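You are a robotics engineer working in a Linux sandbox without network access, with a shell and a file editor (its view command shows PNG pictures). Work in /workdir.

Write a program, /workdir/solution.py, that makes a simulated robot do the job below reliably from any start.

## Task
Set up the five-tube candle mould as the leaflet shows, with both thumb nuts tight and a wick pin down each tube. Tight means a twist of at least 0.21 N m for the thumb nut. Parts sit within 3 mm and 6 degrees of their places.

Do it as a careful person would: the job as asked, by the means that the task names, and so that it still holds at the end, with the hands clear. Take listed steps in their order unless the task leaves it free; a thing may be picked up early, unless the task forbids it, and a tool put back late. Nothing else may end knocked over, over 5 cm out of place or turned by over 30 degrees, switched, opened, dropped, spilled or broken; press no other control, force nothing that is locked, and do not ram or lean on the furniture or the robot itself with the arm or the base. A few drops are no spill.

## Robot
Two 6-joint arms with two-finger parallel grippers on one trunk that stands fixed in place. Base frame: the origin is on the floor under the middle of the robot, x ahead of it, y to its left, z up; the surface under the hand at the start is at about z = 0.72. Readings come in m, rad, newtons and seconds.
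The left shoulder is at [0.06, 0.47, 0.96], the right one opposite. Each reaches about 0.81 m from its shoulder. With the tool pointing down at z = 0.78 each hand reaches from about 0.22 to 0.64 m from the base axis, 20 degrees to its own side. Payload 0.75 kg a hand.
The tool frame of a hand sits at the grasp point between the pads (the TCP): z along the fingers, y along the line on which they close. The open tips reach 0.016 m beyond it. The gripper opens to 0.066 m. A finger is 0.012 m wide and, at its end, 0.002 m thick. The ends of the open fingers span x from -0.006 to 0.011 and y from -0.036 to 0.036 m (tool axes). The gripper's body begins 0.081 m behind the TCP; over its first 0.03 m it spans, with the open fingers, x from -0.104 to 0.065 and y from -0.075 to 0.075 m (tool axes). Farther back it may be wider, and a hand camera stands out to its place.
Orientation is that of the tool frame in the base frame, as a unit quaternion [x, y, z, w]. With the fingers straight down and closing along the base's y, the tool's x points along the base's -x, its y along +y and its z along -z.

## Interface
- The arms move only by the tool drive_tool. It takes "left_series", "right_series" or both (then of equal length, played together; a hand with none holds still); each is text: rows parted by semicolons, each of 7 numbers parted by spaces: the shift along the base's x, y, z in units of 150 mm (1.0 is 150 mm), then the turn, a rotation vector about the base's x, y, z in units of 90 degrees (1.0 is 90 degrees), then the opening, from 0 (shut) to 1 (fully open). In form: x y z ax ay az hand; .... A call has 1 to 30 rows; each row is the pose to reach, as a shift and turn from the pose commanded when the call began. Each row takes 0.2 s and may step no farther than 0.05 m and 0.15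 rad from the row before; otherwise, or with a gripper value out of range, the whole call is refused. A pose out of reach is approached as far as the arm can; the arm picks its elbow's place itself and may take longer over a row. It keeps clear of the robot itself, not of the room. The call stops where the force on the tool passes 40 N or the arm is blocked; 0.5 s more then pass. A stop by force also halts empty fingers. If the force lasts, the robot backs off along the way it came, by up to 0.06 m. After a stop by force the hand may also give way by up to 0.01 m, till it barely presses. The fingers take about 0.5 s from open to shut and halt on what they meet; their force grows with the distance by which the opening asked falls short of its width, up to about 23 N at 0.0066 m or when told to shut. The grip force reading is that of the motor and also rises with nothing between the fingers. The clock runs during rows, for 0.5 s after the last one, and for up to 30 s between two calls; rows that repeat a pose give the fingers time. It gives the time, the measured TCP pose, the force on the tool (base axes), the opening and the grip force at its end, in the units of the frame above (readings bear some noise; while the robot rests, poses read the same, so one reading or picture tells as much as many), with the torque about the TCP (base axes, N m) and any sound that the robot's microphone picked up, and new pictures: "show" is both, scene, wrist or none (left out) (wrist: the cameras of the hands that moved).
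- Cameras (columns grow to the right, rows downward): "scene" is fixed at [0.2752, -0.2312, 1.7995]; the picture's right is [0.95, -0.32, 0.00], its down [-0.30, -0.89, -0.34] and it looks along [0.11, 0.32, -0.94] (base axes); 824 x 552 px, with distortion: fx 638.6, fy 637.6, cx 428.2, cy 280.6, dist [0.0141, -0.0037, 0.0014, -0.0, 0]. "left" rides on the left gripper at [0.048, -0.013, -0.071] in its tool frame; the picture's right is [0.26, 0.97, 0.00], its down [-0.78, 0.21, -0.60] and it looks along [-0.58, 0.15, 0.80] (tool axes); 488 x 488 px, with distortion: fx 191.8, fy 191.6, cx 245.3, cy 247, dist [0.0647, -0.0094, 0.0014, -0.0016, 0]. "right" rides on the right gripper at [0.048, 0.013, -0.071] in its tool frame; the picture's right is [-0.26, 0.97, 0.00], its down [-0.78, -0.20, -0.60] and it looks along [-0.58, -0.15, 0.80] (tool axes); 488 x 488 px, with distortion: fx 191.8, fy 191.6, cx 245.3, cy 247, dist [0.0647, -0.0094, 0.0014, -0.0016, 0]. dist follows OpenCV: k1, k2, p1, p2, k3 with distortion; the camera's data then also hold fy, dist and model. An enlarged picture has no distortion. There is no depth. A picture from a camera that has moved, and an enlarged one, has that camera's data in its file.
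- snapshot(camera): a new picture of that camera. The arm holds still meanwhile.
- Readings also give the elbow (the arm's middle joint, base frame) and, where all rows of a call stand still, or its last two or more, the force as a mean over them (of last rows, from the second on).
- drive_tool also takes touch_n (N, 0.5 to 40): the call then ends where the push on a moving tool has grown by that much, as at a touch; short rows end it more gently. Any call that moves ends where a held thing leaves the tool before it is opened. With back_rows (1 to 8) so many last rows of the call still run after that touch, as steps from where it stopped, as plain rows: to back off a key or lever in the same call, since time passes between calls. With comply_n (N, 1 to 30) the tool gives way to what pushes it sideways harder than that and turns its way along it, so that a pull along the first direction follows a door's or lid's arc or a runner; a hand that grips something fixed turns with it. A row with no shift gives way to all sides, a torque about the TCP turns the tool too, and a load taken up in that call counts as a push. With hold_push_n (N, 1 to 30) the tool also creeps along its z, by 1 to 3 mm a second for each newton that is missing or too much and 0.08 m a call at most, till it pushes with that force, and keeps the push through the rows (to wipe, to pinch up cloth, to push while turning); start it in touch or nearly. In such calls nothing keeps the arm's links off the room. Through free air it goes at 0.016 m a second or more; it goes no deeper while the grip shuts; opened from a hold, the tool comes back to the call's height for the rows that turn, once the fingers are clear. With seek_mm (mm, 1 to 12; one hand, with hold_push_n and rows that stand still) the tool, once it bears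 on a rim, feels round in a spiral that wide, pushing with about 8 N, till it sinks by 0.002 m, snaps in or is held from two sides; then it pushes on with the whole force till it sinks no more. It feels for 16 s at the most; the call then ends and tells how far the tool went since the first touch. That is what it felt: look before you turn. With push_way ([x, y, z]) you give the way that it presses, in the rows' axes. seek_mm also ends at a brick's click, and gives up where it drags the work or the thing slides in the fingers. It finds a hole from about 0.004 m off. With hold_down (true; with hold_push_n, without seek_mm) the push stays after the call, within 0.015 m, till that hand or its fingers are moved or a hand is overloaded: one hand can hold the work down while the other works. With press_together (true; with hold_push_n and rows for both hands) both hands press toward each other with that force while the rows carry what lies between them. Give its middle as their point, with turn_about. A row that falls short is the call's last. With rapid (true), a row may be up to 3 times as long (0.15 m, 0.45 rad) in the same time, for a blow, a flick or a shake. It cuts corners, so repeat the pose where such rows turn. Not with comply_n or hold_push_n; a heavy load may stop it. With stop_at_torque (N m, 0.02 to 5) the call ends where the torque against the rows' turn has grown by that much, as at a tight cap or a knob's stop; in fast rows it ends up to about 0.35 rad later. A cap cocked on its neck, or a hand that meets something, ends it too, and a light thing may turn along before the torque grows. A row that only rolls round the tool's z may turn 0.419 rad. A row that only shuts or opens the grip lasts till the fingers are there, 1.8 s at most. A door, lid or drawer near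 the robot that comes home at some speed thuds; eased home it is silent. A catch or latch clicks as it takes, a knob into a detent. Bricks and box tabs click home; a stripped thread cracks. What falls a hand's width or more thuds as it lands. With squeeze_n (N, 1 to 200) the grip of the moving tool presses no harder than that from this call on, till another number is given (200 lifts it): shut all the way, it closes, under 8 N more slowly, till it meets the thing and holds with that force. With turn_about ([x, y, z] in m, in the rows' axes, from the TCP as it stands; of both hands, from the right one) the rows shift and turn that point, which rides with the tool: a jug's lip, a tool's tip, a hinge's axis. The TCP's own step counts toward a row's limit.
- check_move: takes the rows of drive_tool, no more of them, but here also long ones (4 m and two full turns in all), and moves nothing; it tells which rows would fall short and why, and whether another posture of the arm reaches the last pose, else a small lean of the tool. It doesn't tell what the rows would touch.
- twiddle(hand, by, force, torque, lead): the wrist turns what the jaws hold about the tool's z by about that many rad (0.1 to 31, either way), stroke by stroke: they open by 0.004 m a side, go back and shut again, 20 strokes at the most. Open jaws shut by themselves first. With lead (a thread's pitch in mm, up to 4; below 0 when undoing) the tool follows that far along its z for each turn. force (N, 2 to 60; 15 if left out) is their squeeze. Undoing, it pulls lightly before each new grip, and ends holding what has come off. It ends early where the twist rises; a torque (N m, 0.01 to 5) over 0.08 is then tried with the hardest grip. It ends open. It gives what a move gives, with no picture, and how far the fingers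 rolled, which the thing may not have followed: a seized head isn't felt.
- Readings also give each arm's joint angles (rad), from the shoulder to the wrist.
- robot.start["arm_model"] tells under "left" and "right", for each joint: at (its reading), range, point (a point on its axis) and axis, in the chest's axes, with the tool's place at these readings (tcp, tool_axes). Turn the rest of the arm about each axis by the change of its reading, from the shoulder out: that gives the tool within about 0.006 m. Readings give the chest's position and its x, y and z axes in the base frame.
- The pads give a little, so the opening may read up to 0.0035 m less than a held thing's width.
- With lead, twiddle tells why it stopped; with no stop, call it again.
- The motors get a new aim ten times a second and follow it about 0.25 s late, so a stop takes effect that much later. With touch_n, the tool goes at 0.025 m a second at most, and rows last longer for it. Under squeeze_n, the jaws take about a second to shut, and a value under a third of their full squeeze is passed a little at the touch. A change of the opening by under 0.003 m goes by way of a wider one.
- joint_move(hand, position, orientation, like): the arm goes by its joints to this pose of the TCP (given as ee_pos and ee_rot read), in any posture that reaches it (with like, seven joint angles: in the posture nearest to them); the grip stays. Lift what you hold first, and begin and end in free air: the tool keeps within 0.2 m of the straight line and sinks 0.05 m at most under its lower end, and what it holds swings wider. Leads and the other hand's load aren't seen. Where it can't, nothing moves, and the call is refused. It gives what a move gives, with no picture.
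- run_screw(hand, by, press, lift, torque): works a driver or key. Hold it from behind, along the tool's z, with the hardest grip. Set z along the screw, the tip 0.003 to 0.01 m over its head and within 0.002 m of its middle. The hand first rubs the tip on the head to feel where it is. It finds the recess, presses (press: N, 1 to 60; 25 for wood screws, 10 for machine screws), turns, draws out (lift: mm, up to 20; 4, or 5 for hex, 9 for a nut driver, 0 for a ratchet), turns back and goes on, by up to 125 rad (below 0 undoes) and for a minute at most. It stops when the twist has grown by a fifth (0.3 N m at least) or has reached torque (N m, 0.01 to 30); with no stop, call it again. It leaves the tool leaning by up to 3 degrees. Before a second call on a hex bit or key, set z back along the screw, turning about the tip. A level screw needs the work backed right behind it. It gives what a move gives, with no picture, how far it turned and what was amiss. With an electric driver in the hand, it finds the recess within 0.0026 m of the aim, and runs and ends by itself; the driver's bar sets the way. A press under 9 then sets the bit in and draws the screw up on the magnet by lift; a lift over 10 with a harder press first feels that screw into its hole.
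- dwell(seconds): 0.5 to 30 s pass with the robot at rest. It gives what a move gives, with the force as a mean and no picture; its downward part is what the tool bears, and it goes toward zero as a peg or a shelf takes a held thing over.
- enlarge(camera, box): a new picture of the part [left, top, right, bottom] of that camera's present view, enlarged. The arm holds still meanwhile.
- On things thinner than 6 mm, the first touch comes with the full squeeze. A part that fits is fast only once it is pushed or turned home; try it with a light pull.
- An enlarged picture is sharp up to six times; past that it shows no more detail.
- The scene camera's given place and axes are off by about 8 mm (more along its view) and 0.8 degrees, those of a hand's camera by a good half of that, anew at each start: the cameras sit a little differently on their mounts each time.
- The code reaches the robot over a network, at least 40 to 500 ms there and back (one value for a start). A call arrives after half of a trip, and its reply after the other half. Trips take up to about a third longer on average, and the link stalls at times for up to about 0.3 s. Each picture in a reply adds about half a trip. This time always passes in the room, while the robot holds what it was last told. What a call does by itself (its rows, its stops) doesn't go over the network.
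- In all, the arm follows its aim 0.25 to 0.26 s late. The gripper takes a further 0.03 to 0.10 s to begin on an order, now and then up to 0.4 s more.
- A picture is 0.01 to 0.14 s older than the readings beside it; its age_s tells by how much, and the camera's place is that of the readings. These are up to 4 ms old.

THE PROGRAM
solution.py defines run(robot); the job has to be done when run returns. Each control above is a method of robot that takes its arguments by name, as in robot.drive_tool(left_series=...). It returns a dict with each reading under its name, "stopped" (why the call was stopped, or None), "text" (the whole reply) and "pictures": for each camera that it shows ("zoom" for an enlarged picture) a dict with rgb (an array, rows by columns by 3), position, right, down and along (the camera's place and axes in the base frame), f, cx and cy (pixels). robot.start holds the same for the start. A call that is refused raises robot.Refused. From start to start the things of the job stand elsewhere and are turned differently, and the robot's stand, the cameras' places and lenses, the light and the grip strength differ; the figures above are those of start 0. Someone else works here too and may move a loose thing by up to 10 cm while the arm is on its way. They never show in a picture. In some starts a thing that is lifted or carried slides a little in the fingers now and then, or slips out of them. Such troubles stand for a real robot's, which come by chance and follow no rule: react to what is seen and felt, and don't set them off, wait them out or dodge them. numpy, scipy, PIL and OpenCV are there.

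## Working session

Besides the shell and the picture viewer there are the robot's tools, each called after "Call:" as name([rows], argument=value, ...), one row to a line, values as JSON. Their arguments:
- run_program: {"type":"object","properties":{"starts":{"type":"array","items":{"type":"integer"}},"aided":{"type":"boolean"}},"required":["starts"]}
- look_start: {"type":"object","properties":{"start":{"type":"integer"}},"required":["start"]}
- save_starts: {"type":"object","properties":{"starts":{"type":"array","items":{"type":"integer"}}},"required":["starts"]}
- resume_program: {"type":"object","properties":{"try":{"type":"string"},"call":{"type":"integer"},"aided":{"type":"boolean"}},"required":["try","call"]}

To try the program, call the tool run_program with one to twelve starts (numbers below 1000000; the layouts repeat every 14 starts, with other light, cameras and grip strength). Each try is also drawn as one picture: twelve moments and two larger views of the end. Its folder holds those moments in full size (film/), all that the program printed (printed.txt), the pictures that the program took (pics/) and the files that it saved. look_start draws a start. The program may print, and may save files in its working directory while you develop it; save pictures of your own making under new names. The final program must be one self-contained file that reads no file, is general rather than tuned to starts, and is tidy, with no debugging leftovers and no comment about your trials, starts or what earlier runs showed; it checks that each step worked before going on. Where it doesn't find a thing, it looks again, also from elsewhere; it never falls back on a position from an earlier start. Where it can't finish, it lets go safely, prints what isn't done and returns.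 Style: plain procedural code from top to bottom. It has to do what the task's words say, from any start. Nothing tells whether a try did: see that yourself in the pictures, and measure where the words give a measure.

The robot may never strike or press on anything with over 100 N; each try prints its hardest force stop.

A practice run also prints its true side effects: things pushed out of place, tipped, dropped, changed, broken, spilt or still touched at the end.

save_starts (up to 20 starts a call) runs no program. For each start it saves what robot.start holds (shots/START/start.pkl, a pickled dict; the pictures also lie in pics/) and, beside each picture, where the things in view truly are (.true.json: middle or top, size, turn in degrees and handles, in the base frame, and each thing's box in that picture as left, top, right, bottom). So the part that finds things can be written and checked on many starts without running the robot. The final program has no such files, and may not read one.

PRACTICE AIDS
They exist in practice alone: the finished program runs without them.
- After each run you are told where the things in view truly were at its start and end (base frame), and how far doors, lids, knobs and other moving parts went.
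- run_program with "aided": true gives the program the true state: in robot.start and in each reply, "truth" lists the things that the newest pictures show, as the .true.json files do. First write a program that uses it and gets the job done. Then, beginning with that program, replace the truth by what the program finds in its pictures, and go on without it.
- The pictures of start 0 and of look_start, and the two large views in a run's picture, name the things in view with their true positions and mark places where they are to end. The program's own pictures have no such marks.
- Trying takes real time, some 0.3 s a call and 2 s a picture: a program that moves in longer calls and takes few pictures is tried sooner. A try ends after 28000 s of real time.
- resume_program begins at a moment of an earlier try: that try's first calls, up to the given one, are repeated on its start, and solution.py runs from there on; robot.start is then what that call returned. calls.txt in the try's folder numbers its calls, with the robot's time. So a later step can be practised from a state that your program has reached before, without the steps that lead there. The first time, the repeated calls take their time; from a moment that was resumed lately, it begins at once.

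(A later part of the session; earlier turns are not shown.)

View /workdir/runs/034_start116/film.png

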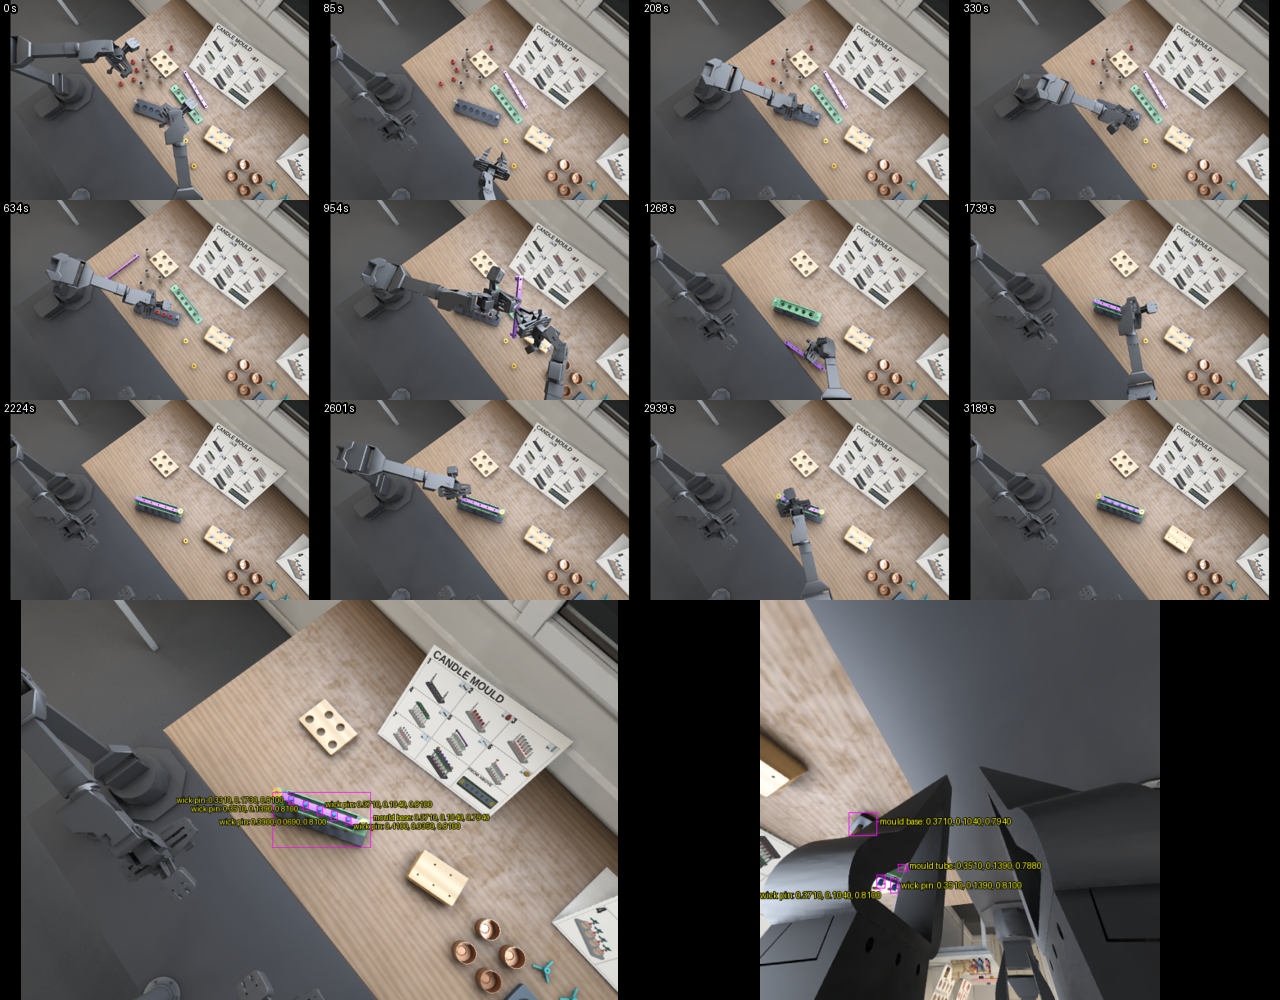

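```bash
cd /workdir; cat tools/strokes.py | head -30; awk '$1>=900 && $1<=1130' runs/034_start116/log.txt | grep -E "sight_mould|PRINT|f (1[5-9]|2[0-9])|screw_down|plan_strokes" | cut -c1-150 | sed 's/  */ /g'
```

```text
import sys,re,glob,numpy as np
for d in sorted(sum((glob.glob('/workdir/runs/%s*'%r) for r in sys.argv[1:]),[])):
    on=False;S=[];prev=None;head=''
    def flush():
        if not S: return
        k=next((i for i,s in enumerate(S) if s[1] or s[0]>0.33),len(S)); free=[s[0] for s in S[:max(k,1)]]
        print(d[-11:].replace('start',''),head,'n%d free %.2f/%.2f |'%(k,np.median(free),max(free)),' '.join(s[1] or '%.0f'%(100*s[0]) for s in S[k:k+22]))
    for l in open(d+'/log.txt'):
        l=re.sub(' +',' ',l).replace('[ ','[')
        if '<plan_strokes' in l: flush();S=[];on=True;w=l.replace(')','').split();head='%s %.1f'%(w[-3].split('/')[1],float(w[-2])-float(w[-1]))
        if 'STEP' in l: flush();S=[];on=False
        m=re.search(r'\. dr . \[(.*?)\] e \[(.*?)\] \[(.*?)\] F \[(.*?)\] Mz (\S+) g (\S+) f (\S+)(.*)',l)
        if m and on:
            if prev and float(prev.group(7))>12 and float(m.group(7))<5:
                t=prev.group(8); S.append((float(prev.group(5)),'T' if 'torque' in t else 'L' if 'held' in t else '?' if 'stopped' in t else ''))
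            prev=m
    flush()
 901 1863.1 . dr r [404.8 -4. 874.4] e [-0.4 -0.9 -0.4] [-0.2 0.3 0. ] F [-6. -8. -0.] Mz -0.06 g 25.3 f 22 
 902 1864.3 . dr r [404.8 -4. 874.4] e [0. 0. 1.5] [ 0. 0. -0.] F [1. 2. 5.] Mz -0.05 g 25.3 f 22 
 903 1874.0 . dr r [400. -0.1 873.9] e [-1.1 1.3 -0.1] [-0.6 0.3 0.2] F [ -9. -13. -1.] Mz 0.1 g 25.1 f 21 
 906 1881.2 >sight_mould right [403.9 -0.7 854.6]/0
 913 1890.1 . dr r [404.8 -3.6 875.9] e [ 0. -0.2 -0.9] [-0.1 0. 0. ] F [-6. -7. 2.] Mz -0.02 g 27.4 f 20 
 914 1891.3 . dr r [404.9 -3.6 875.9] e [ 0.1 -0. 1.5] [ 0. -0. -0.] F [-8. -9. 2.] Mz 0.02 g 27.4 f 21 
 915 1902.7 . dr r [396.7 1.5 876.4] e [-4.5 2.6 0.8] [-0.7 0.1 0.7] F [ -9. -16. 1.] Mz 0.21 g 25.1 f 21 
 918 1909.8 >sight_mould right [403.9 -0.6 854.5]/0
 923 1916.5 . dr r [404.4 -2.9 876.7] e [-0.6 0.3 -0.5] [-0. 0.2 -0. ] F [7. 6. 9.] Mz 0.15 g 27.0 f 21 
 924 1917.7 . dr r [404.4 -2.8 876.7] e [-0. 0.1 1.5] [ 0. -0. -0.] F [6. 5. 9.] Mz 0.09 g 27.0 f 21 
 925 1924.1 . dr r [396.2 -1.8 873.9] e [-4.5 -1.6 -2.4] [-0.2 0.6 27.3] F [1. 4. 2.] Mz -0.1 g 0.0 f 16 stopped in row 24 (right hand): the h
 928 1931.0 >sight_mould right [403.8 -0.6 854.7]/0
 937 1942.6 . dr r [407.3 1.9 877.9] e [-0.9 0.2 2. ] [-0.1 -0.1 0.1] F [ 1. 1. -0.] Mz 0.11 g 26.8 f 22 
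 938 1943.8 . dr r [407.6 2. 877.8] e [0.3 0.1 1.4] [ 0.1 -0. 0. ] F [4. 5. 8.] Mz 0.06 g 26.8 f 21 
 939 1949.1 . dr r [404.8 0.9 878. ] e [-0.4 -1.3 0.3] [-0.2 -0. 0.5] F [ 2. 1. -1.] Mz 0.33 g 26.8 f 21 
 942 1954.4 >sight_mould right [407. 4.4 854.6]/0
 948 1962.2 . dr r [407.6 2. 874.2] e [-0.6 -0.6 -3.1] [-0.1 0.2 -0.1] F [5. 4. 5.] Mz 0.04 g 26.6 f 21 
 949 1963.4 . dr r [407.6 2. 874.2] e [ 0. -0. 1.5] [ 0. -0. 0.1] F [ 0. -1. 4.] Mz 0.06 g 26.6 f 21 
 950 1970.4 . dr r [404.4 0.5 874.3] e [-0.8 -1.7 0.2] [-0.4 0.1 0.6] F [ 3. 2. -1.] Mz 0.35 g 26.6 f 21 
 953 1975.9 >sight_mould right [407. 5. 854.6]/0
 962 1986.5 . dr r [407.5 2. 876. ] e [-0.5 -0. -0.5] [-0.1 0.1 0. ] F [-5. -6. 4.] Mz 0.08 g 27.0 f 21 
 963 1987.7 . dr r [407.6 2. 876. ] e [ 0.1 -0. 1.5] [ 0. 0. -0.] F [ -8. -10. 3.] Mz 0.04 g 27.0 f 21 
 964 1994.3 . dr r [405.9 4.5 876. ] e [0.7 2.3 0.2] [ 0.2 -0.6 0.7] F [ 8. 10. -3.] Mz 0.28 g 26.9 f 21 
 967 2000.6 >sight_mould right [407. 4.7 854.7]/0
 973 2008.3 . dr r [407.7 2.4 875.7] e [-0.4 0.1 -1.1] [-0. -0.1 0.3] F [4. 2. 6.] Mz -0.04 g 26.5 f 21 
 974 2009.5 . dr r [407.8 2.4 875.7] e [0.1 0. 1.4] [ 0.2 0.1 -0. ] F [8. 7. 9.] Mz 0.11 g 26.5 f 21 
 975 2015.7 . dr r [404. 0.3 875.5] e [-1.4 -2.3 -0. ] [-0.4 0.2 0.4] F [7. 7. 2.] Mz 0.34 g 26.6 f 21 
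 978 2021.1 >sight_mould right [406.9 4.9 854.6]/0
 984 2028.9 . dr r [407.8 1.7 874.7] e [-0.4 -0.8 -2.2] [-0. -0. 0.2] F [-7. -8. 0.] Mz -0.05 g 26.3 f 21 
 985 2030.1 . dr r [407.9 1.7 874.7] e [ 0. -0. 1.5] [0. 0. 0.1] F [2. 1. 4.] Mz -0.02 g 26.3 f 21 
 986 2037.1 . dr r [404. 0.5 874.6] e [-1.5 -1.4 0.1] [-0.5 0.2 0.4] F [ 2. 2. -0.] Mz 0.32 g 26.6 f 21 
 989 2042.6 >sight_mould right [407.1 5.1 854.6]/0
 995 2050.7 . dr r [408. 2.1 876.9] e [-0.3 -0. -0.8] [0. 0.1 0.3] F [-4. -3. 3.] Mz 0.09 g 26.1 f 20 
 996 2051.9 . dr r [408. 2.1 876.9] e [0. 0. 1.5] [ 0. -0. -0.] F [1. 1. 7.] Mz 0.12 g 26.1 f 21 
 997 2057.2 . dr r [405.8 4. 876.8] e [ 0.1 1.7 -0. ] [ 0.4 -0.4 0.2] F [ 9. 11. -2.] Mz 0.29 g 26.9 f 21 
1000 2063.6 >sight_mould right [407.1 4.9 854.7]/0
1007 2072.8 . dr r [407.6 2.5 876.3] e [-0.1 0.6 -0.2] [0.1 0.1 0.1] F [-2. -4. 4.] Mz 0.08 g 26.5 f 21 
1008 2074.0 . dr r [407.5 2.5 876.3] e [-0. 0. 1.5] [ 0. 0. -0.] F [ 0. -2. 6.] Mz 0.14 g 26.5 f 21 
1009 2082.1 . dr r [393.3 7.9 870. ] e [-10.5 3. -5.9] [-0.5 0.9 19.3] F [4. 8. 4.] Mz -0.14 g 0.0 f 15 stopped in row 26 (right hand): t
1012 2088.9 >sight_mould right [407. 4.9 854.7]/0
1022 2101.5 . dr r [410.2 1.5 878.5] e [-0.6 -0.3 2.7] [-0.3 0.2 0. ] F [-4. -4. -1.] Mz 0.11 g 26.5 f 21 
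1023 2102.7 . dr r [410.4 1.4 878.4] e [ 0.2 -0.1 1.3] [ 0.2 -0.1 0.2] F [6. 8. 8.] Mz 0.05 g 26.5 f 21 
1024 2108.4 . dr r [408.2 1.1 878.8] e [ 0.2 -0.5 0.6] [-0.1 -0.1 0.6] F [7. 8. 1.] Mz 0.36 g 26.6 f 21 
1027 2114.0 >sight_mould right [409.6 4.3 854.4]/0
1034 2122.2 . dr r [410.1 2.2 873.7] e [-0.3 0.1 -2.6] [-0.1 0.1 0.2] F [5. 4. 6.] Mz 0.08 g 26.3 f 21 
1035 2123.3 . dr r [410.1 2.2 873.7] e [0. 0. 1.5] [-0. -0. 0.] F [4. 3. 7.] Mz 0.06 g 26.3 f 21 
1036 2130.3 . dr r [407.1 0.7 873.7] e [-0.7 -1.8 0.1] [-0.2 0. 0.5] F [7. 8. 2.] Mz 0.35 g 26.3 f 21 
1039 2135.8 >sight_mould right [409.6 4.5 854.6]/0
1045 2143.5 . dr r [410.4 1.7 875.2] e [-0.7 -0.2 -1. ] [-0.1 0.1 -0. ] F [4. 4. 6.] Mz 0.18 g 25.8 f 21 
1046 2144.7 . dr r [410.4 1.8 875.2] e [0. 0. 1.5] [ 0. -0. -0.] F [4. 2. 7.] Mz 0.19 g 25.8 f 22 
1047 2149.2 . dr r [414.3 -4.9 876. ] e [ 6.3 -6.9 0.9] [-0.5 0.3 11.8] F [-5. -6. -0.] Mz -0.07 g 0.0 f 16 stopped in row 14 (right hand): t
1050 2155.4 >sight_mould right [409.8 4.4 854.4]/0
1051 2155.4 PRINT Setback: the mould is not where it was
1063 2180.2 >screw_down nut@[423. 15. 857.] -120
1063 2180.2 >plan_strokes -120
1063 2180.2 <plan_strokes (left [-2.8 0. 20.1]/16 4.19 1.75)
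1065 2187.9 >sight_mould left [423.8 14.3 854.5]/0
1071 2195.5 . dr l [420.6 14.4 875.8] e [0.1 0.1 0.5] [-0. -0. 0.1] F [ 2. -4. 5.] Mz -0.06 g 27.0 f 22 
1072 2196.7 . dr l [420.7 14.5 875.9] e [0.1 0.1 1.6] [ 0. -0.1 -0. ] F [ 2. -5. 7.] Mz -0.02 g 27.0 f 21 
1073 2208.2 . dr l [432.4 30.1 869.8] e [ 8.3 12.8 -5.7] [1.3 0.2 1.6] F [-2. 3. -1.] Mz -0.08 g 0.0 f 16 stopped in row 30 (left hand): the hel
1076 2215.9 >sight_mould left [423.5 14.6 853.8]/0
1077 2215.9 PRINT Setback: the mould is not where it was
1087 2223.2 >screw_down nut@[428. 9. 856.] -120
1087 2223.2 >plan_strokes -120
1087 2223.2 <plan_strokes (left [-3.4 0. 20.1]/20 4.19 1.92)
1089 2239.0 >sight_mould left [427.8 9.4 853.9]/0
1095 2246.7 . dr l [423.8 9.4 876. ] e [-0.3 -0. -0.7] [-0. -0.1 -0.1] F [ 6. -8. 7.] Mz -0.02 g 26.9 f 21 
1096 2247.8 . dr l [423.9 9.4 876. ] e [ 0.1 -0. 1.5] [-0.1 -0. 0.1] F [ 5. -8. 8.] Mz -0.05 g 26.9 f 21 
1097 2258.1 . dr l [434.1 23.1 871.1] e [ 5.8 10.3 -4.5] [1. 0.1 1. ] F [-4. 3. -1.] Mz -0.04 g 0.0 f 16 stopped in row 30 (left hand): the hel
1100 2265.8 >sight_mould left [427.3 9.6 853.9]/0
1107 2275.6 . dr l [427.8 2.1 872.7] e [ 1. 0.1 -0.4] [ 0.1 -0.1 0. ] F [ 1. -2. 4.] Mz -0.17 g 26.9 f 21 
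1108 2276.8 . dr l [427.8 2. 872.7] e [-0. -0.1 1.5] [-0. -0.1 0.1] F [ 2. -6. 7.] Mz -0.13 g 26.9 f 21 
1109 2280.4 . dr l [426.3 3.4 872.9] e [-2.7 -1.3 0.4] [-0.1 0.7 28.8] F [-6. 8. -3.] Mz -0.19 g 25.3 f 21 stopped in row 9 (left hand): the 
1112 2286.5 >sight_mould left [430.4 1.7 853.8]/0
1123 2300.0 . dr l [428.1 1.7 873.2] e [ 1.2 -0.3 -0.1] [-0.1 -0.2 -0.1] F [ 3. -5. 5.] Mz 0.05 g 27.3 f 21 
1124 2301.2 . dr l [428.1 1.6 873.2] e [ 0. -0.1 1.5] [-0. -0. -0.] F [ 3. -6. 6.] Mz 0.05 g 27.3 f 22 
1125 2306.6 . dr l [428.9 3.2 873.5] e [-0.5 -1.1 0.6] [-0.2 0.2 0.2] F [ 1. -2. -6.] Mz 0.09 g 27.1 f 21 
1128 2312.1 >sight_mould left [430.6 1.8 853.9]/0
```

```bash
cd /workdir; ls exp; grep -l truth exp/*; awk '$1>=1128 && $1<=1160' runs/034_start116/log.txt | grep -E "PRINT|f (1[5-9]|2[0-9])|STEP" | cut -c1-260 | sed 's/  */ /g'; grep -E "^1109" runs/034_start116/log.txt | cut -c100-500; ls runs/034_start116 | grep state | tr '\n' ' '
```

```text
base0.py
e1.py
e10.py
e11.py
e12.py
e2.py
e3.py
e4.py
e5.py
e6.py
e7.py
e8.py
e9.py
kin0.py
lib11.py
vis0.py
exp/e1.py
exp/e10.py
exp/e2.py
exp/e3.py
exp/e5.py
exp/e9.py
1135 2321.0 . dr l [426.8 1.7 874.9] e [-0.4 0.2 -2.6] [0.1 0.2 0.1] F [-7. 11. 0.] Mz -0.14 g 27.2 f 21 
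1136 2322.2 . dr l [426.8 1.6 874.9] e [ 0. -0.1 1.5] [-0. -0. -0.] F [-6. 9. 1.] Mz -0.16 g 27.2 f 21 
1137 2327.0 . dr l [424.9 5. 875.2] e [-3.2 0.8 0.5] [-0.1 0.8 18. ] F [-4. 6. -3.] Mz 0.01 g 26.5 f 20 stopped in row 12 (left hand): the torque grew by the amount asked; the commanded pose is now the measured one
1142 2332.8 STEP nut
1151 2352.8 . dr l [ 358.5 -119.5 736.7] e [ 0.1 0.2 -2.2] [-0. 0.2 0.2] F [-7. 11. 3.] Mz 0.12 g 26.6 f 21 
1152 2354.9 . dr l [ 357.2 -118.8 761.4] e [-1.7 0.5 -1.8] [ 0. -0. -0.6] F [ 7. -13. -6.] Mz -0.04 g 26.6 f 21 
1154 2358.6 . dr l [ 358. -118.6 908.9] e [ 0.8 0.2 -1.5] [0.3 0.1 0.6] F [ 1. -2. -5.] Mz -0.06 g 26.6 f 21 
1155 2365.5 . dr l [317. 194.7 914.5] e [ 3.8 -9.5 4.1] [-0.4 -1.9 3.4] F [ 6. -9. -2.] Mz 0.14 g 26.6 f 21 
1156 2366.9 . dr l [313.5 201. 915. ] e [ 0.3 -3.2 4.5] [-0.1 0.2 -0.1] F [ 6. -9. -2.] Mz 0.13 g 26.6 f 20 
1158 2369.1 . dr l [313.1 204. 905.1] e [-0.3 -0.2 1.2] [-0.1 -0.1 -0.3] F [ 0. -1. 2.] Mz -0.1 g 26.6 f 21 
0.19 g 25.3 f 21 stopped in row 9 (left hand): the torque grew by the amount asked; the commanded pose is now the measured one
state0058.pkl state0088.pkl state0120.pkl state0169.pkl state0203.pkl state0270.pkl state0300.pkl state0328.pkl state0360.pkl state0394.pkl state0484.pkl state0552.pkl state0583.pkl state0600.pkl state0625.pkl state0680.pkl state1063.pkl state1087.pkl state1142.pkl state1347.pkl state1394.pkl state1438.pkl state1480.pkl state1522.pkl 
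```

```bash
cd /workdir; for a in "117 544" "117 607" "118 470"; do set -- $a; awk -v n=$2 '$1>=n-3 && $1<=n' runs/034_start$1/log.txt | cut -c1-150 | sed 's/  */ /g' | tail -8; echo; done; awk '$1>=1095 && $1<=1182' runs/034_start114/log.txt | grep -vE "fit f" | cut -c1-125 | sed 's/  */ /g' | head -60
```

```text
 542 1026.5 . dr l [334.1 -90.5 896.3] e [-0.7 1.6 -1.4] [ 0.5 0.1 -0.1] F [ 2. -6. -8.] Mz 0.04 g 47.7 f 23 
 542 1026.5 >sight_seat left 0 [335.8 -92. 845. ]/28
 543 1028.5 . dr l [404.6 -65.1 916.1] e [2.9 1.7 3.6] [-0.1 0.1 0.8] F [-8. 11. -1.] Mz 0.11 g 47.7 f 23 
 543 1028.5 >sight_mould left [337.9 -93.1 867.4]/0
 544 1028.5 fit f233 score 0.11 n 267 d [ 1. 3. 0.1 -0. 0. -0. ]
 544 1028.5 PRINT Setback: the mould is not where it was
 544 1028.5 >survey
 544 1028.5 >park left

 605 1141.3 . dr l [350. -87. 896.8] e [-0.1 2.2 -6.4] [ 1.1 -0. -0.2] F [-0. 0. -6.] Mz -0.1 g 47.6 f 26 
 605 1141.3 >sight_seat left 0 [337.7 -93. 844.6]/21
 606 1143.3 . dr l [410.7 -63.3 912.3] e [-4.1 -1.6 0.9] [-0.3 0.3 -0.3] F [-11. 16. -3.] Mz 0.09 g 47.6 f 26 
 606 1143.3 >sight_mould left [346.5 -88.3 866.9]/0
 607 1143.3 fit f257 score 0.22 n 244 d [ 0.9 6. 0.5 -0.1 -0. 0.2]
 607 1143.3 PRINT Setback: the mould is not where it was
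 607 1143.3 >survey
 607 1143.3 >park left

 468 748.5 fit f202 score 0.23 n 239 d [-4.9 -0.4 2.5 -0. 5.6 0.6]
 468 748.5 fit f203 score 0.44 n 239 d [ 1. 0.4 -4.3 0.4 -0.3 0. ]
 468 748.5 >sight_seat left 0 [456.2 75.7 846.7]/36
 469 751.1 . dr l [520.7 72.1 916.6] e [-2. -1.1 2.3] [-0.1 -0.3 -0.4] F [-15. 8. -2.] Mz 0.04 g 47.7 f 29 
 469 751.1 >sight_mould left [454.1 72.6 868.1]/0
 470 751.1 PRINT Setback: the mould is not where it was
 470 751.1 >survey
 470 751.1 >park left

1095 1781.7 . dr r [ 574.2 -201.2 848.2] e [-0.4 0.2 -3.3] [0.1 0.1 0.2] F [-3. -1. 1.] Mz -0.07 g 12.3 f 5 
1096 1783.3 . dr r [ 575.4 -202.1 866.1] e [ 0.5 -0.7 1.4] [-0.1 -0.1 -0.2] F [ 2. 1. -5.] Mz -0.02 g 12.3 f 4 
1097 1785.0 . dr r [ 574.8 -201.5 885.7] e [-0.1 -0.1 0.9] [-0. -0. 0.3] F [-0. 0. -5.] Mz -0.09 g 12.3 f 6 
1098 1786.6 . dr r [ 574.5 -200.9 903.3] e [-0.4 0.5 -1.5] [ 0.2 -0. 0.1] F [-0. -1. -5.] Mz -0.08 g 12.3 f 5 
1099 1787.7 . dr r [ 574.7 -201.2 904.5] e [-0.2 0.2 -0.3] [ 0.1 0.2 -0. ] F [-1. 0. -5.] Mz 0.01 g 11.8 f 20 
1099 1787.7 >sight_held right
1100 1787.7 >set_in right -40
1101 1790.4 . dr r [ 575.3 -200.5 1018. ] e [ 0.6 0.7 -1.2] [-0. 0. 0.3] F [-0. -1. -5.] Mz 0.02 g 11.8 f 19 
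1102 1795.3 . dr r [ 294.7 200.3 1017.5] e [ 0.6 -0.9 -1.8] [-0.5 -0.2 -0.2] F [-2. -6. 0.] Mz 0.04 g 11.8 f 20 
1102 1795.3 >sight_held right
1103 1795.3 >sight_seat right -40 [294.2 201.2 874.4]/47
1104 1797.5 . dr r [ 281.4 160.4 1005.6] e [-1.3 1.1 3.1] [ 0.4 -0. -0. ] F [ 5. 16. 2.] Mz -0.05 g 11.8 f 20 
1104 1797.5 >sight_mould right [295.7 206.5 855.2]/0
1106 1800.0 . dr r [ 295.9 200.1 1001.7] e [ 1.7 -1.3 -0.8] [ 0.1 -0.2 -0. ] F [ -6. -20. -3.] Mz 0.05 g 11.8 f 20 
1106 1800.0 >sight_held right
1107 1800.0 >line_up right [294.5 201.1 874.4]/46 [[87.21 0.21 90.23]] 108.50 0.90
1108 1802.0 . dr r [294.9 201.1 991.4] e [ 0.3 0. -1.4] [-0.3 0.5 -0.2] F [-2. -5. 0.] Mz -0.03 g 11.8 f 20 
1109 1803.5 . dr r [295.1 202. 986. ] e [-0.1 0.6 2.3] [ 0.2 -0. -0. ] F [ 8. 20. 1.] Mz -0.05 g 11.8 f 20 
1110 1804.3 . dr r [294.9 201.7 983. ] e [-0.2 0.1 -0.9] [ 0. -0. 0.] F [ 8. 22. 0.] Mz -0.04 g 11.8 f 20 
1110 1804.3 >lower_pin right [294.5 201.1 874.4]/46 106 0
1110 1804.3 >lower right [294.5 201.1 874.4]/46 [[87.21 0.21 90.23]] 101
1111 1805.8 . dr r [295. 201.6 980.2] e [ 0. -0. 1.2] [ 0. -0. -0.] F [ 8. 21. 2.] Mz -0.03 g 11.8 f 20 
1112 1807.2 . dr r [294.9 201.9 978.5] e [-0.1 0.3 2.2] [ 0.2 -0.1 0. ] F [ 7. 20. 2.] Mz -0.04 g 11.8 f 20 
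1113 1808.1 . dr r [294.8 202.1 977.6] e [-0.1 0.2 1.7] [ 0.2 -0.1 -0. ] F [ 8. 21. 2.] Mz -0.04 g 11.8 f 20 
1113 1808.1 >line_up right [294.5 201.1 874.4]/46 [[87.21 0.21 90.23]] 106.75 0.60
1114 1809.5 . dr r [293.5 200.6 985. ] e [-1. -0.5 -6.1] [-0.3 -0.2 0.4] F [ -7. -19. -2.] Mz -0.09 g 11.8 f 20 
1115 1810.4 . dr r [292.7 200.6 985.7] e [-1.1 -0.6 3.2] [-0.3 0.3 0.1] F [ 2. 9. -0.] Mz -0.07 g 11.8 f 20 
1116 1811.4 . dr r [295.6 201.7 985. ] e [2. 0.6 1.9] [ 0.4 -0.5 -0.2] F [ 4. 12. -1.] Mz -0.01 g 11.8 f 20 
1117 1812.2 . dr r [293.6 201.5 980.6] e [-0.8 0.3 -2.6] [0. 0.3 0. ] F [ 4. 13. 0.] Mz -0.02 g 11.8 f 20 
1118 1813.3 . dr r [293.4 201. 979.5] e [-0.7 -0.3 -0.9] [-0.1 0.2 0. ] F [ 2. 5. -2.] Mz -0.07 g 11.8 f 19 
1119 1814.2 . dr r [293.9 200.7 979.7] e [-0.1 -0.4 -0.1] [-0.2 -0.1 0.1] F [ 1. 4. -3.] Mz 0.0 g 11.8 f 19 
1120 1815.6 . dr r [293.9 201.8 981.3] e [-0. 0.7 5.6] [0.4 0. 0. ] F [ 3. 11. 1.] Mz -0.04 g 11.8 f 20 
1121 1818.7 . dr r [295.1 201.6 978.6] e [ 1.2 -0.2 -2.8] [-0. -0.2 -0.3] F [ 7. 19. 2.] Mz -0.03 g 11.8 f 20 
1122 1820.1 . dr r [295. 201.3 978. ] e [0.7 0.1 3.4] [ 0.1 -0.3 -0. ] F [ 4. 11. 0.] Mz 0.0 g 11.8 f 20 
1123 1821.0 . dr r [294.7 201.7 976.5] e [-0.3 0.5 1.1] [ 0.2 0.1 -0. ] F [ 6. 19. 2.] Mz 0.01 g 11.8 f 20 
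1123 1821.0 >line_up right [294.5 201.1 874.4]/46 [[87.21 0.21 90.23]] 105.70 0.60
1124 1822.4 . dr r [293.7 200.4 982.3] e [-0.8 -0.6 -7.8] [-0.5 0.2 0.1] F [ -6. -19. -3.] Mz 0.06 g 11.8 f 20 
1125 1823.2 . dr r [294.4 201.5 989.3] e [-0.1 0.4 4.3] [ 0.1 -0. -0. ] F [-2. -5. -4.] Mz 0.07 g 11.8 f 19 
1126 1824.9 . dr r [293.6 201.8 978.6] e [-0.8 0.5 -2. ] [0. 0.3 0.2] F [ 6. 20. 2.] Mz -0.05 g 11.8 f 20 
1127 1825.7 . dr r [294.8 201.3 977.6] e [ 0.5 -0.2 -1. ] [0.1 0. 0.2] F [ 6. 19. 1.] Mz 0.01 g 11.8 f 20 
1128 1826.6 . dr r [295.6 200.4 982.7] e [ 0.8 -0.8 2.6] [-0.2 -0.3 -0.1] F [ -4. -12. -3.] Mz 0.05 g 11.8 f 20 
1129 1827.4 . dr r [296.3 200.9 983.6] e [ 1.4 -0.1 1.5] [ 0. -0.2 -0.3] F [ 5. 13. 2.] Mz 0.1 g 11.8 f 19 
1130 1828.3 . dr r [294.8 201. 979.2] e [-0.5 0. -0.8] [-0. 0.3 -0. ] F [ 7. 19. 3.] Mz -0.06 g 11.8 f 20 
1131 1829.1 . dr r [294.7 201.4 977.7] e [-0.5 0.4 -1.7] [0.1 0.1 0. ] F [ 6. 19. 2.] Mz -0.06 g 11.8 f 20 
1132 1830.0 . dr r [294.7 201.3 977.8] e [-0.3 0.2 -2.3] [0.1 0.1 0.1] F [-2. -4. -2.] Mz -0.06 g 11.8 f 20 
1133 1830.8 . dr r [295.6 201.3 978.2] e [0.6 0.2 4.4] [ 0.1 -0.1 0. ] F [ 5. 15. 2.] Mz -0.04 g 11.8 f 20 
1134 1833.9 . dr r [294.7 200.1 975.1] e [-0.9 -1.2 -3.1] [-0.5 0.2 0.2] F [-3. -4. -3.] Mz -0.06 g 11.8 f 20 
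1134 1833.9 <lower 100.75
1135 1835.9 . dr r [294. 200.8 903.8] e [0. 1.4 1.4] [ 0.2 -0.3 -0.1] F [1. 3. 4.] Mz -0.05 g 11.8 f 20 
1135 1835.9 >lower right [294. 199.4 874.4]/46 [[87.21 0.21 90.23]]
1136 1837.6 . dr r [293.7 201. 894.5] e [-0. 1. 2.7] [ 0.5 -0.2 -0. ] F [0. 2. 3.] Mz -0.03 g 11.8 f 20 
1137 1838.4 . dr r [293.7 201.2 891.8] e [-0. 0.2 0.5] [-0.1 0. 0. ] F [2. 2. 3.] Mz -0.02 g 11.8 f 20 
1138 1839.9 . dr r [293.6 201.3 888.9] e [0.2 1.1 1.1] [ 0.5 -0.2 -0. ] F [-1. -2. 2.] Mz -0.1 g 11.8 f 20 
1139 1841.3 . dr r [293.1 199.8 884.8] e [-0.1 -0.4 -0.1] [-0.3 -0.4 0.2] F [-3. -7. 3.] Mz 0.04 g 11.8 f 20 
1140 1842.8 . dr r [293.1 200.6 884. ] e [0. 0.8 3.2] [ 0.4 -0. -0.1] F [1. 1. 5.] Mz 0.05 g 11.8 f 19 
1141 1843.6 . dr r [293.1 200.5 884. ] e [-0. -0.1 2.8] [ 0. -0. -0.] F [ 0. -1. 8.] Mz 0.04 g 11.8 f 19 
1142 1846.7 . dr r [293.1 199.8 880.8] e [ 0. -0.7 -3.2] [-0.2 0.5 0. ] F [-1. -4. 5.] Mz 0.05 g 11.8 f 20 
1143 1848.1 . dr r [293.2 200.1 880.7] e [0.1 0.2 3.9] [ 0. 0. -0.1] F [ -4. -14. 9.] Mz 0.05 g 11.8 f 20 
1144 1849.0 . dr r [293.4 200.6 880.7] e [0.2 0.5 2.1] [ 0.2 -0.1 -0. ] F [-2. -6. 10.] Mz 0.05 g 11.8 f 20 
1145 1852.0 . dr r [293.5 201. 880.4] e [ 0.1 0.4 -0.3] [ 0.3 -0.1 0.1] F [-1. 0. 11.] Mz -0.05 g 11.8 f 19 
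```

```bash
cd /workdir; awk '$1>=540 && $1<=660' runs/034_start117/log.txt | grep -A1 -E "sight_mould|PRINT|<lower_on|>set_down|>take " | grep -vE "^--|\. dr|park" | cut -c1-130 | sed 's/  */ /g'; echo;  awk '$1>=460 && $1<=520' runs/034_start118/log.txt | grep -A1 -E "sight_mould|PRINT|<lower_on|>set_down|>take " | grep -vE "^--|\. dr|park" | cut -c1-130 | sed 's/  */ /g'; echo; awk '$1>=400 && $1<=580' runs/034_start123/log.txt | grep -A1 -E "sight_mould|PRINT|<lower_on|>set_down|>take " | grep -vE "^--|\. dr|park" | cut -c1-130 | sed 's/  */ /g'
```

```text
 541 1024.8 <lower_on_posts 45.17
 543 1028.5 >sight_mould left [337.9 -93.1 867.4]/0
 544 1028.5 fit f233 score 0.11 n 267 d [ 1. 3. 0.1 -0. 0. -0. ]
 544 1028.5 PRINT Setback: the mould is not where it was
 544 1028.5 >survey
 554 1034.2 >set_down left [425. 105. 719.1]/0
 569 1080.4 >take left trough@[432. 102. 721.] [430.8 102.8 743.5]/22
 586 1107.7 >sight_mould left [337.9 -93.1 867.4]/0
 587 1107.7 fit f248 score 0.45 n 198 d [ 1.6 -9.5 -0.5 0.1 -0. 1. ]
 604 1138.7 <lower_on_posts 46.39
 606 1143.3 >sight_mould left [346.5 -88.3 866.9]/0
 607 1143.3 fit f257 score 0.22 n 244 d [ 0.9 6. 0.5 -0.1 -0. 0.2]
 607 1143.3 PRINT Setback: the mould is not where it was
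 607 1143.3 >survey
 617 1149.3 >set_down left [425. 105. 719.1]/0
 628 1176.5 >take left trough@[426. 104. 721.] [425.7 104.4 743.3]/21
 643 1201.2 >sight_mould left [336.7 -91.5 866.8]/0
 644 1201.2 fit f272 score 0.65 n 267 d [ 0.1 0.1 0.5 0. -0. -0.4]
 660 1228.8 <lower_on_posts 0.94
 660 1228.8 >let_go left

 469 751.1 >sight_mould left [454.1 72.6 868.1]/0
 470 751.1 PRINT Setback: the mould is not where it was
 470 751.1 >survey
 480 756.0 >set_down left [390. 355. 720.2]/0
 492 781.9 >take left trough@[392. 354. 721.] [393.1 355.2 742.3]/6
 509 815.5 >sight_mould left [454.1 72.6 868.1]/0
 510 815.5 fit f218 score 0.56 n 871 d [ 0.2 -0.6 -0.5 0. 0.1 -0.1]

 407 607.5 >take right tube@[549. 17. 718.] [546.6 13.4 791.4]/40
 425 639.2 >sight_mould right [ 436.9 -123.3 758.5]/0
 426 639.2 fit f176 score 0.48 n 331 d [-0.3 -0.1 0.5 0.1 -0. 0.3]
 451 661.9 >take right trough@[292. -19. 719.] [291.5 -17.5 740.2]/7
 466 688.5 >sight_mould right [438.1 -43.7 867.1]/0
 467 688.5 fit f192 score 0.63 n 606 d [ 0.3 -0.2 -0.3 0. -0.1 0.9]
 477 702.1 <lower_on_posts 46.14
 479 705.1 >sight_mould right [438.5 -43.5 866.8]/0
 480 705.1 fit f201 score 0.60 n 308 d [-0.4 -0.3 0.2 0. 0.1 -0.3]
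 494 722.2 <lower_on_posts 45.98
 496 725.4 >sight_mould right [438.9 -43.8 867. ]/0
 497 725.4 fit f210 score 0.55 n 586 d [-0.2 0.5 0.5 0.3 -0.1 -0.2]
 513 752.7 <lower_on_posts 43.96
 514 754.1 PRINT Setback: the trough does not go in
 514 754.1 >survey
 524 759.3 >set_down right [275. -70. 719.]/0
 535 781.0 >take right trough@[276. -69. 719.] [275.9 -67.3 740.6]/7
 552 810.5 >sight_mould right [438.1 -43.7 867.4]/0
 553 810.5 fit f233 score 0.61 n 638 d [ 0.2 -0.1 -0.4 0.1 -0.1 0.7]
 579 845.9 <lower_on_posts 0.40
 579 845.9 >let_go right
```

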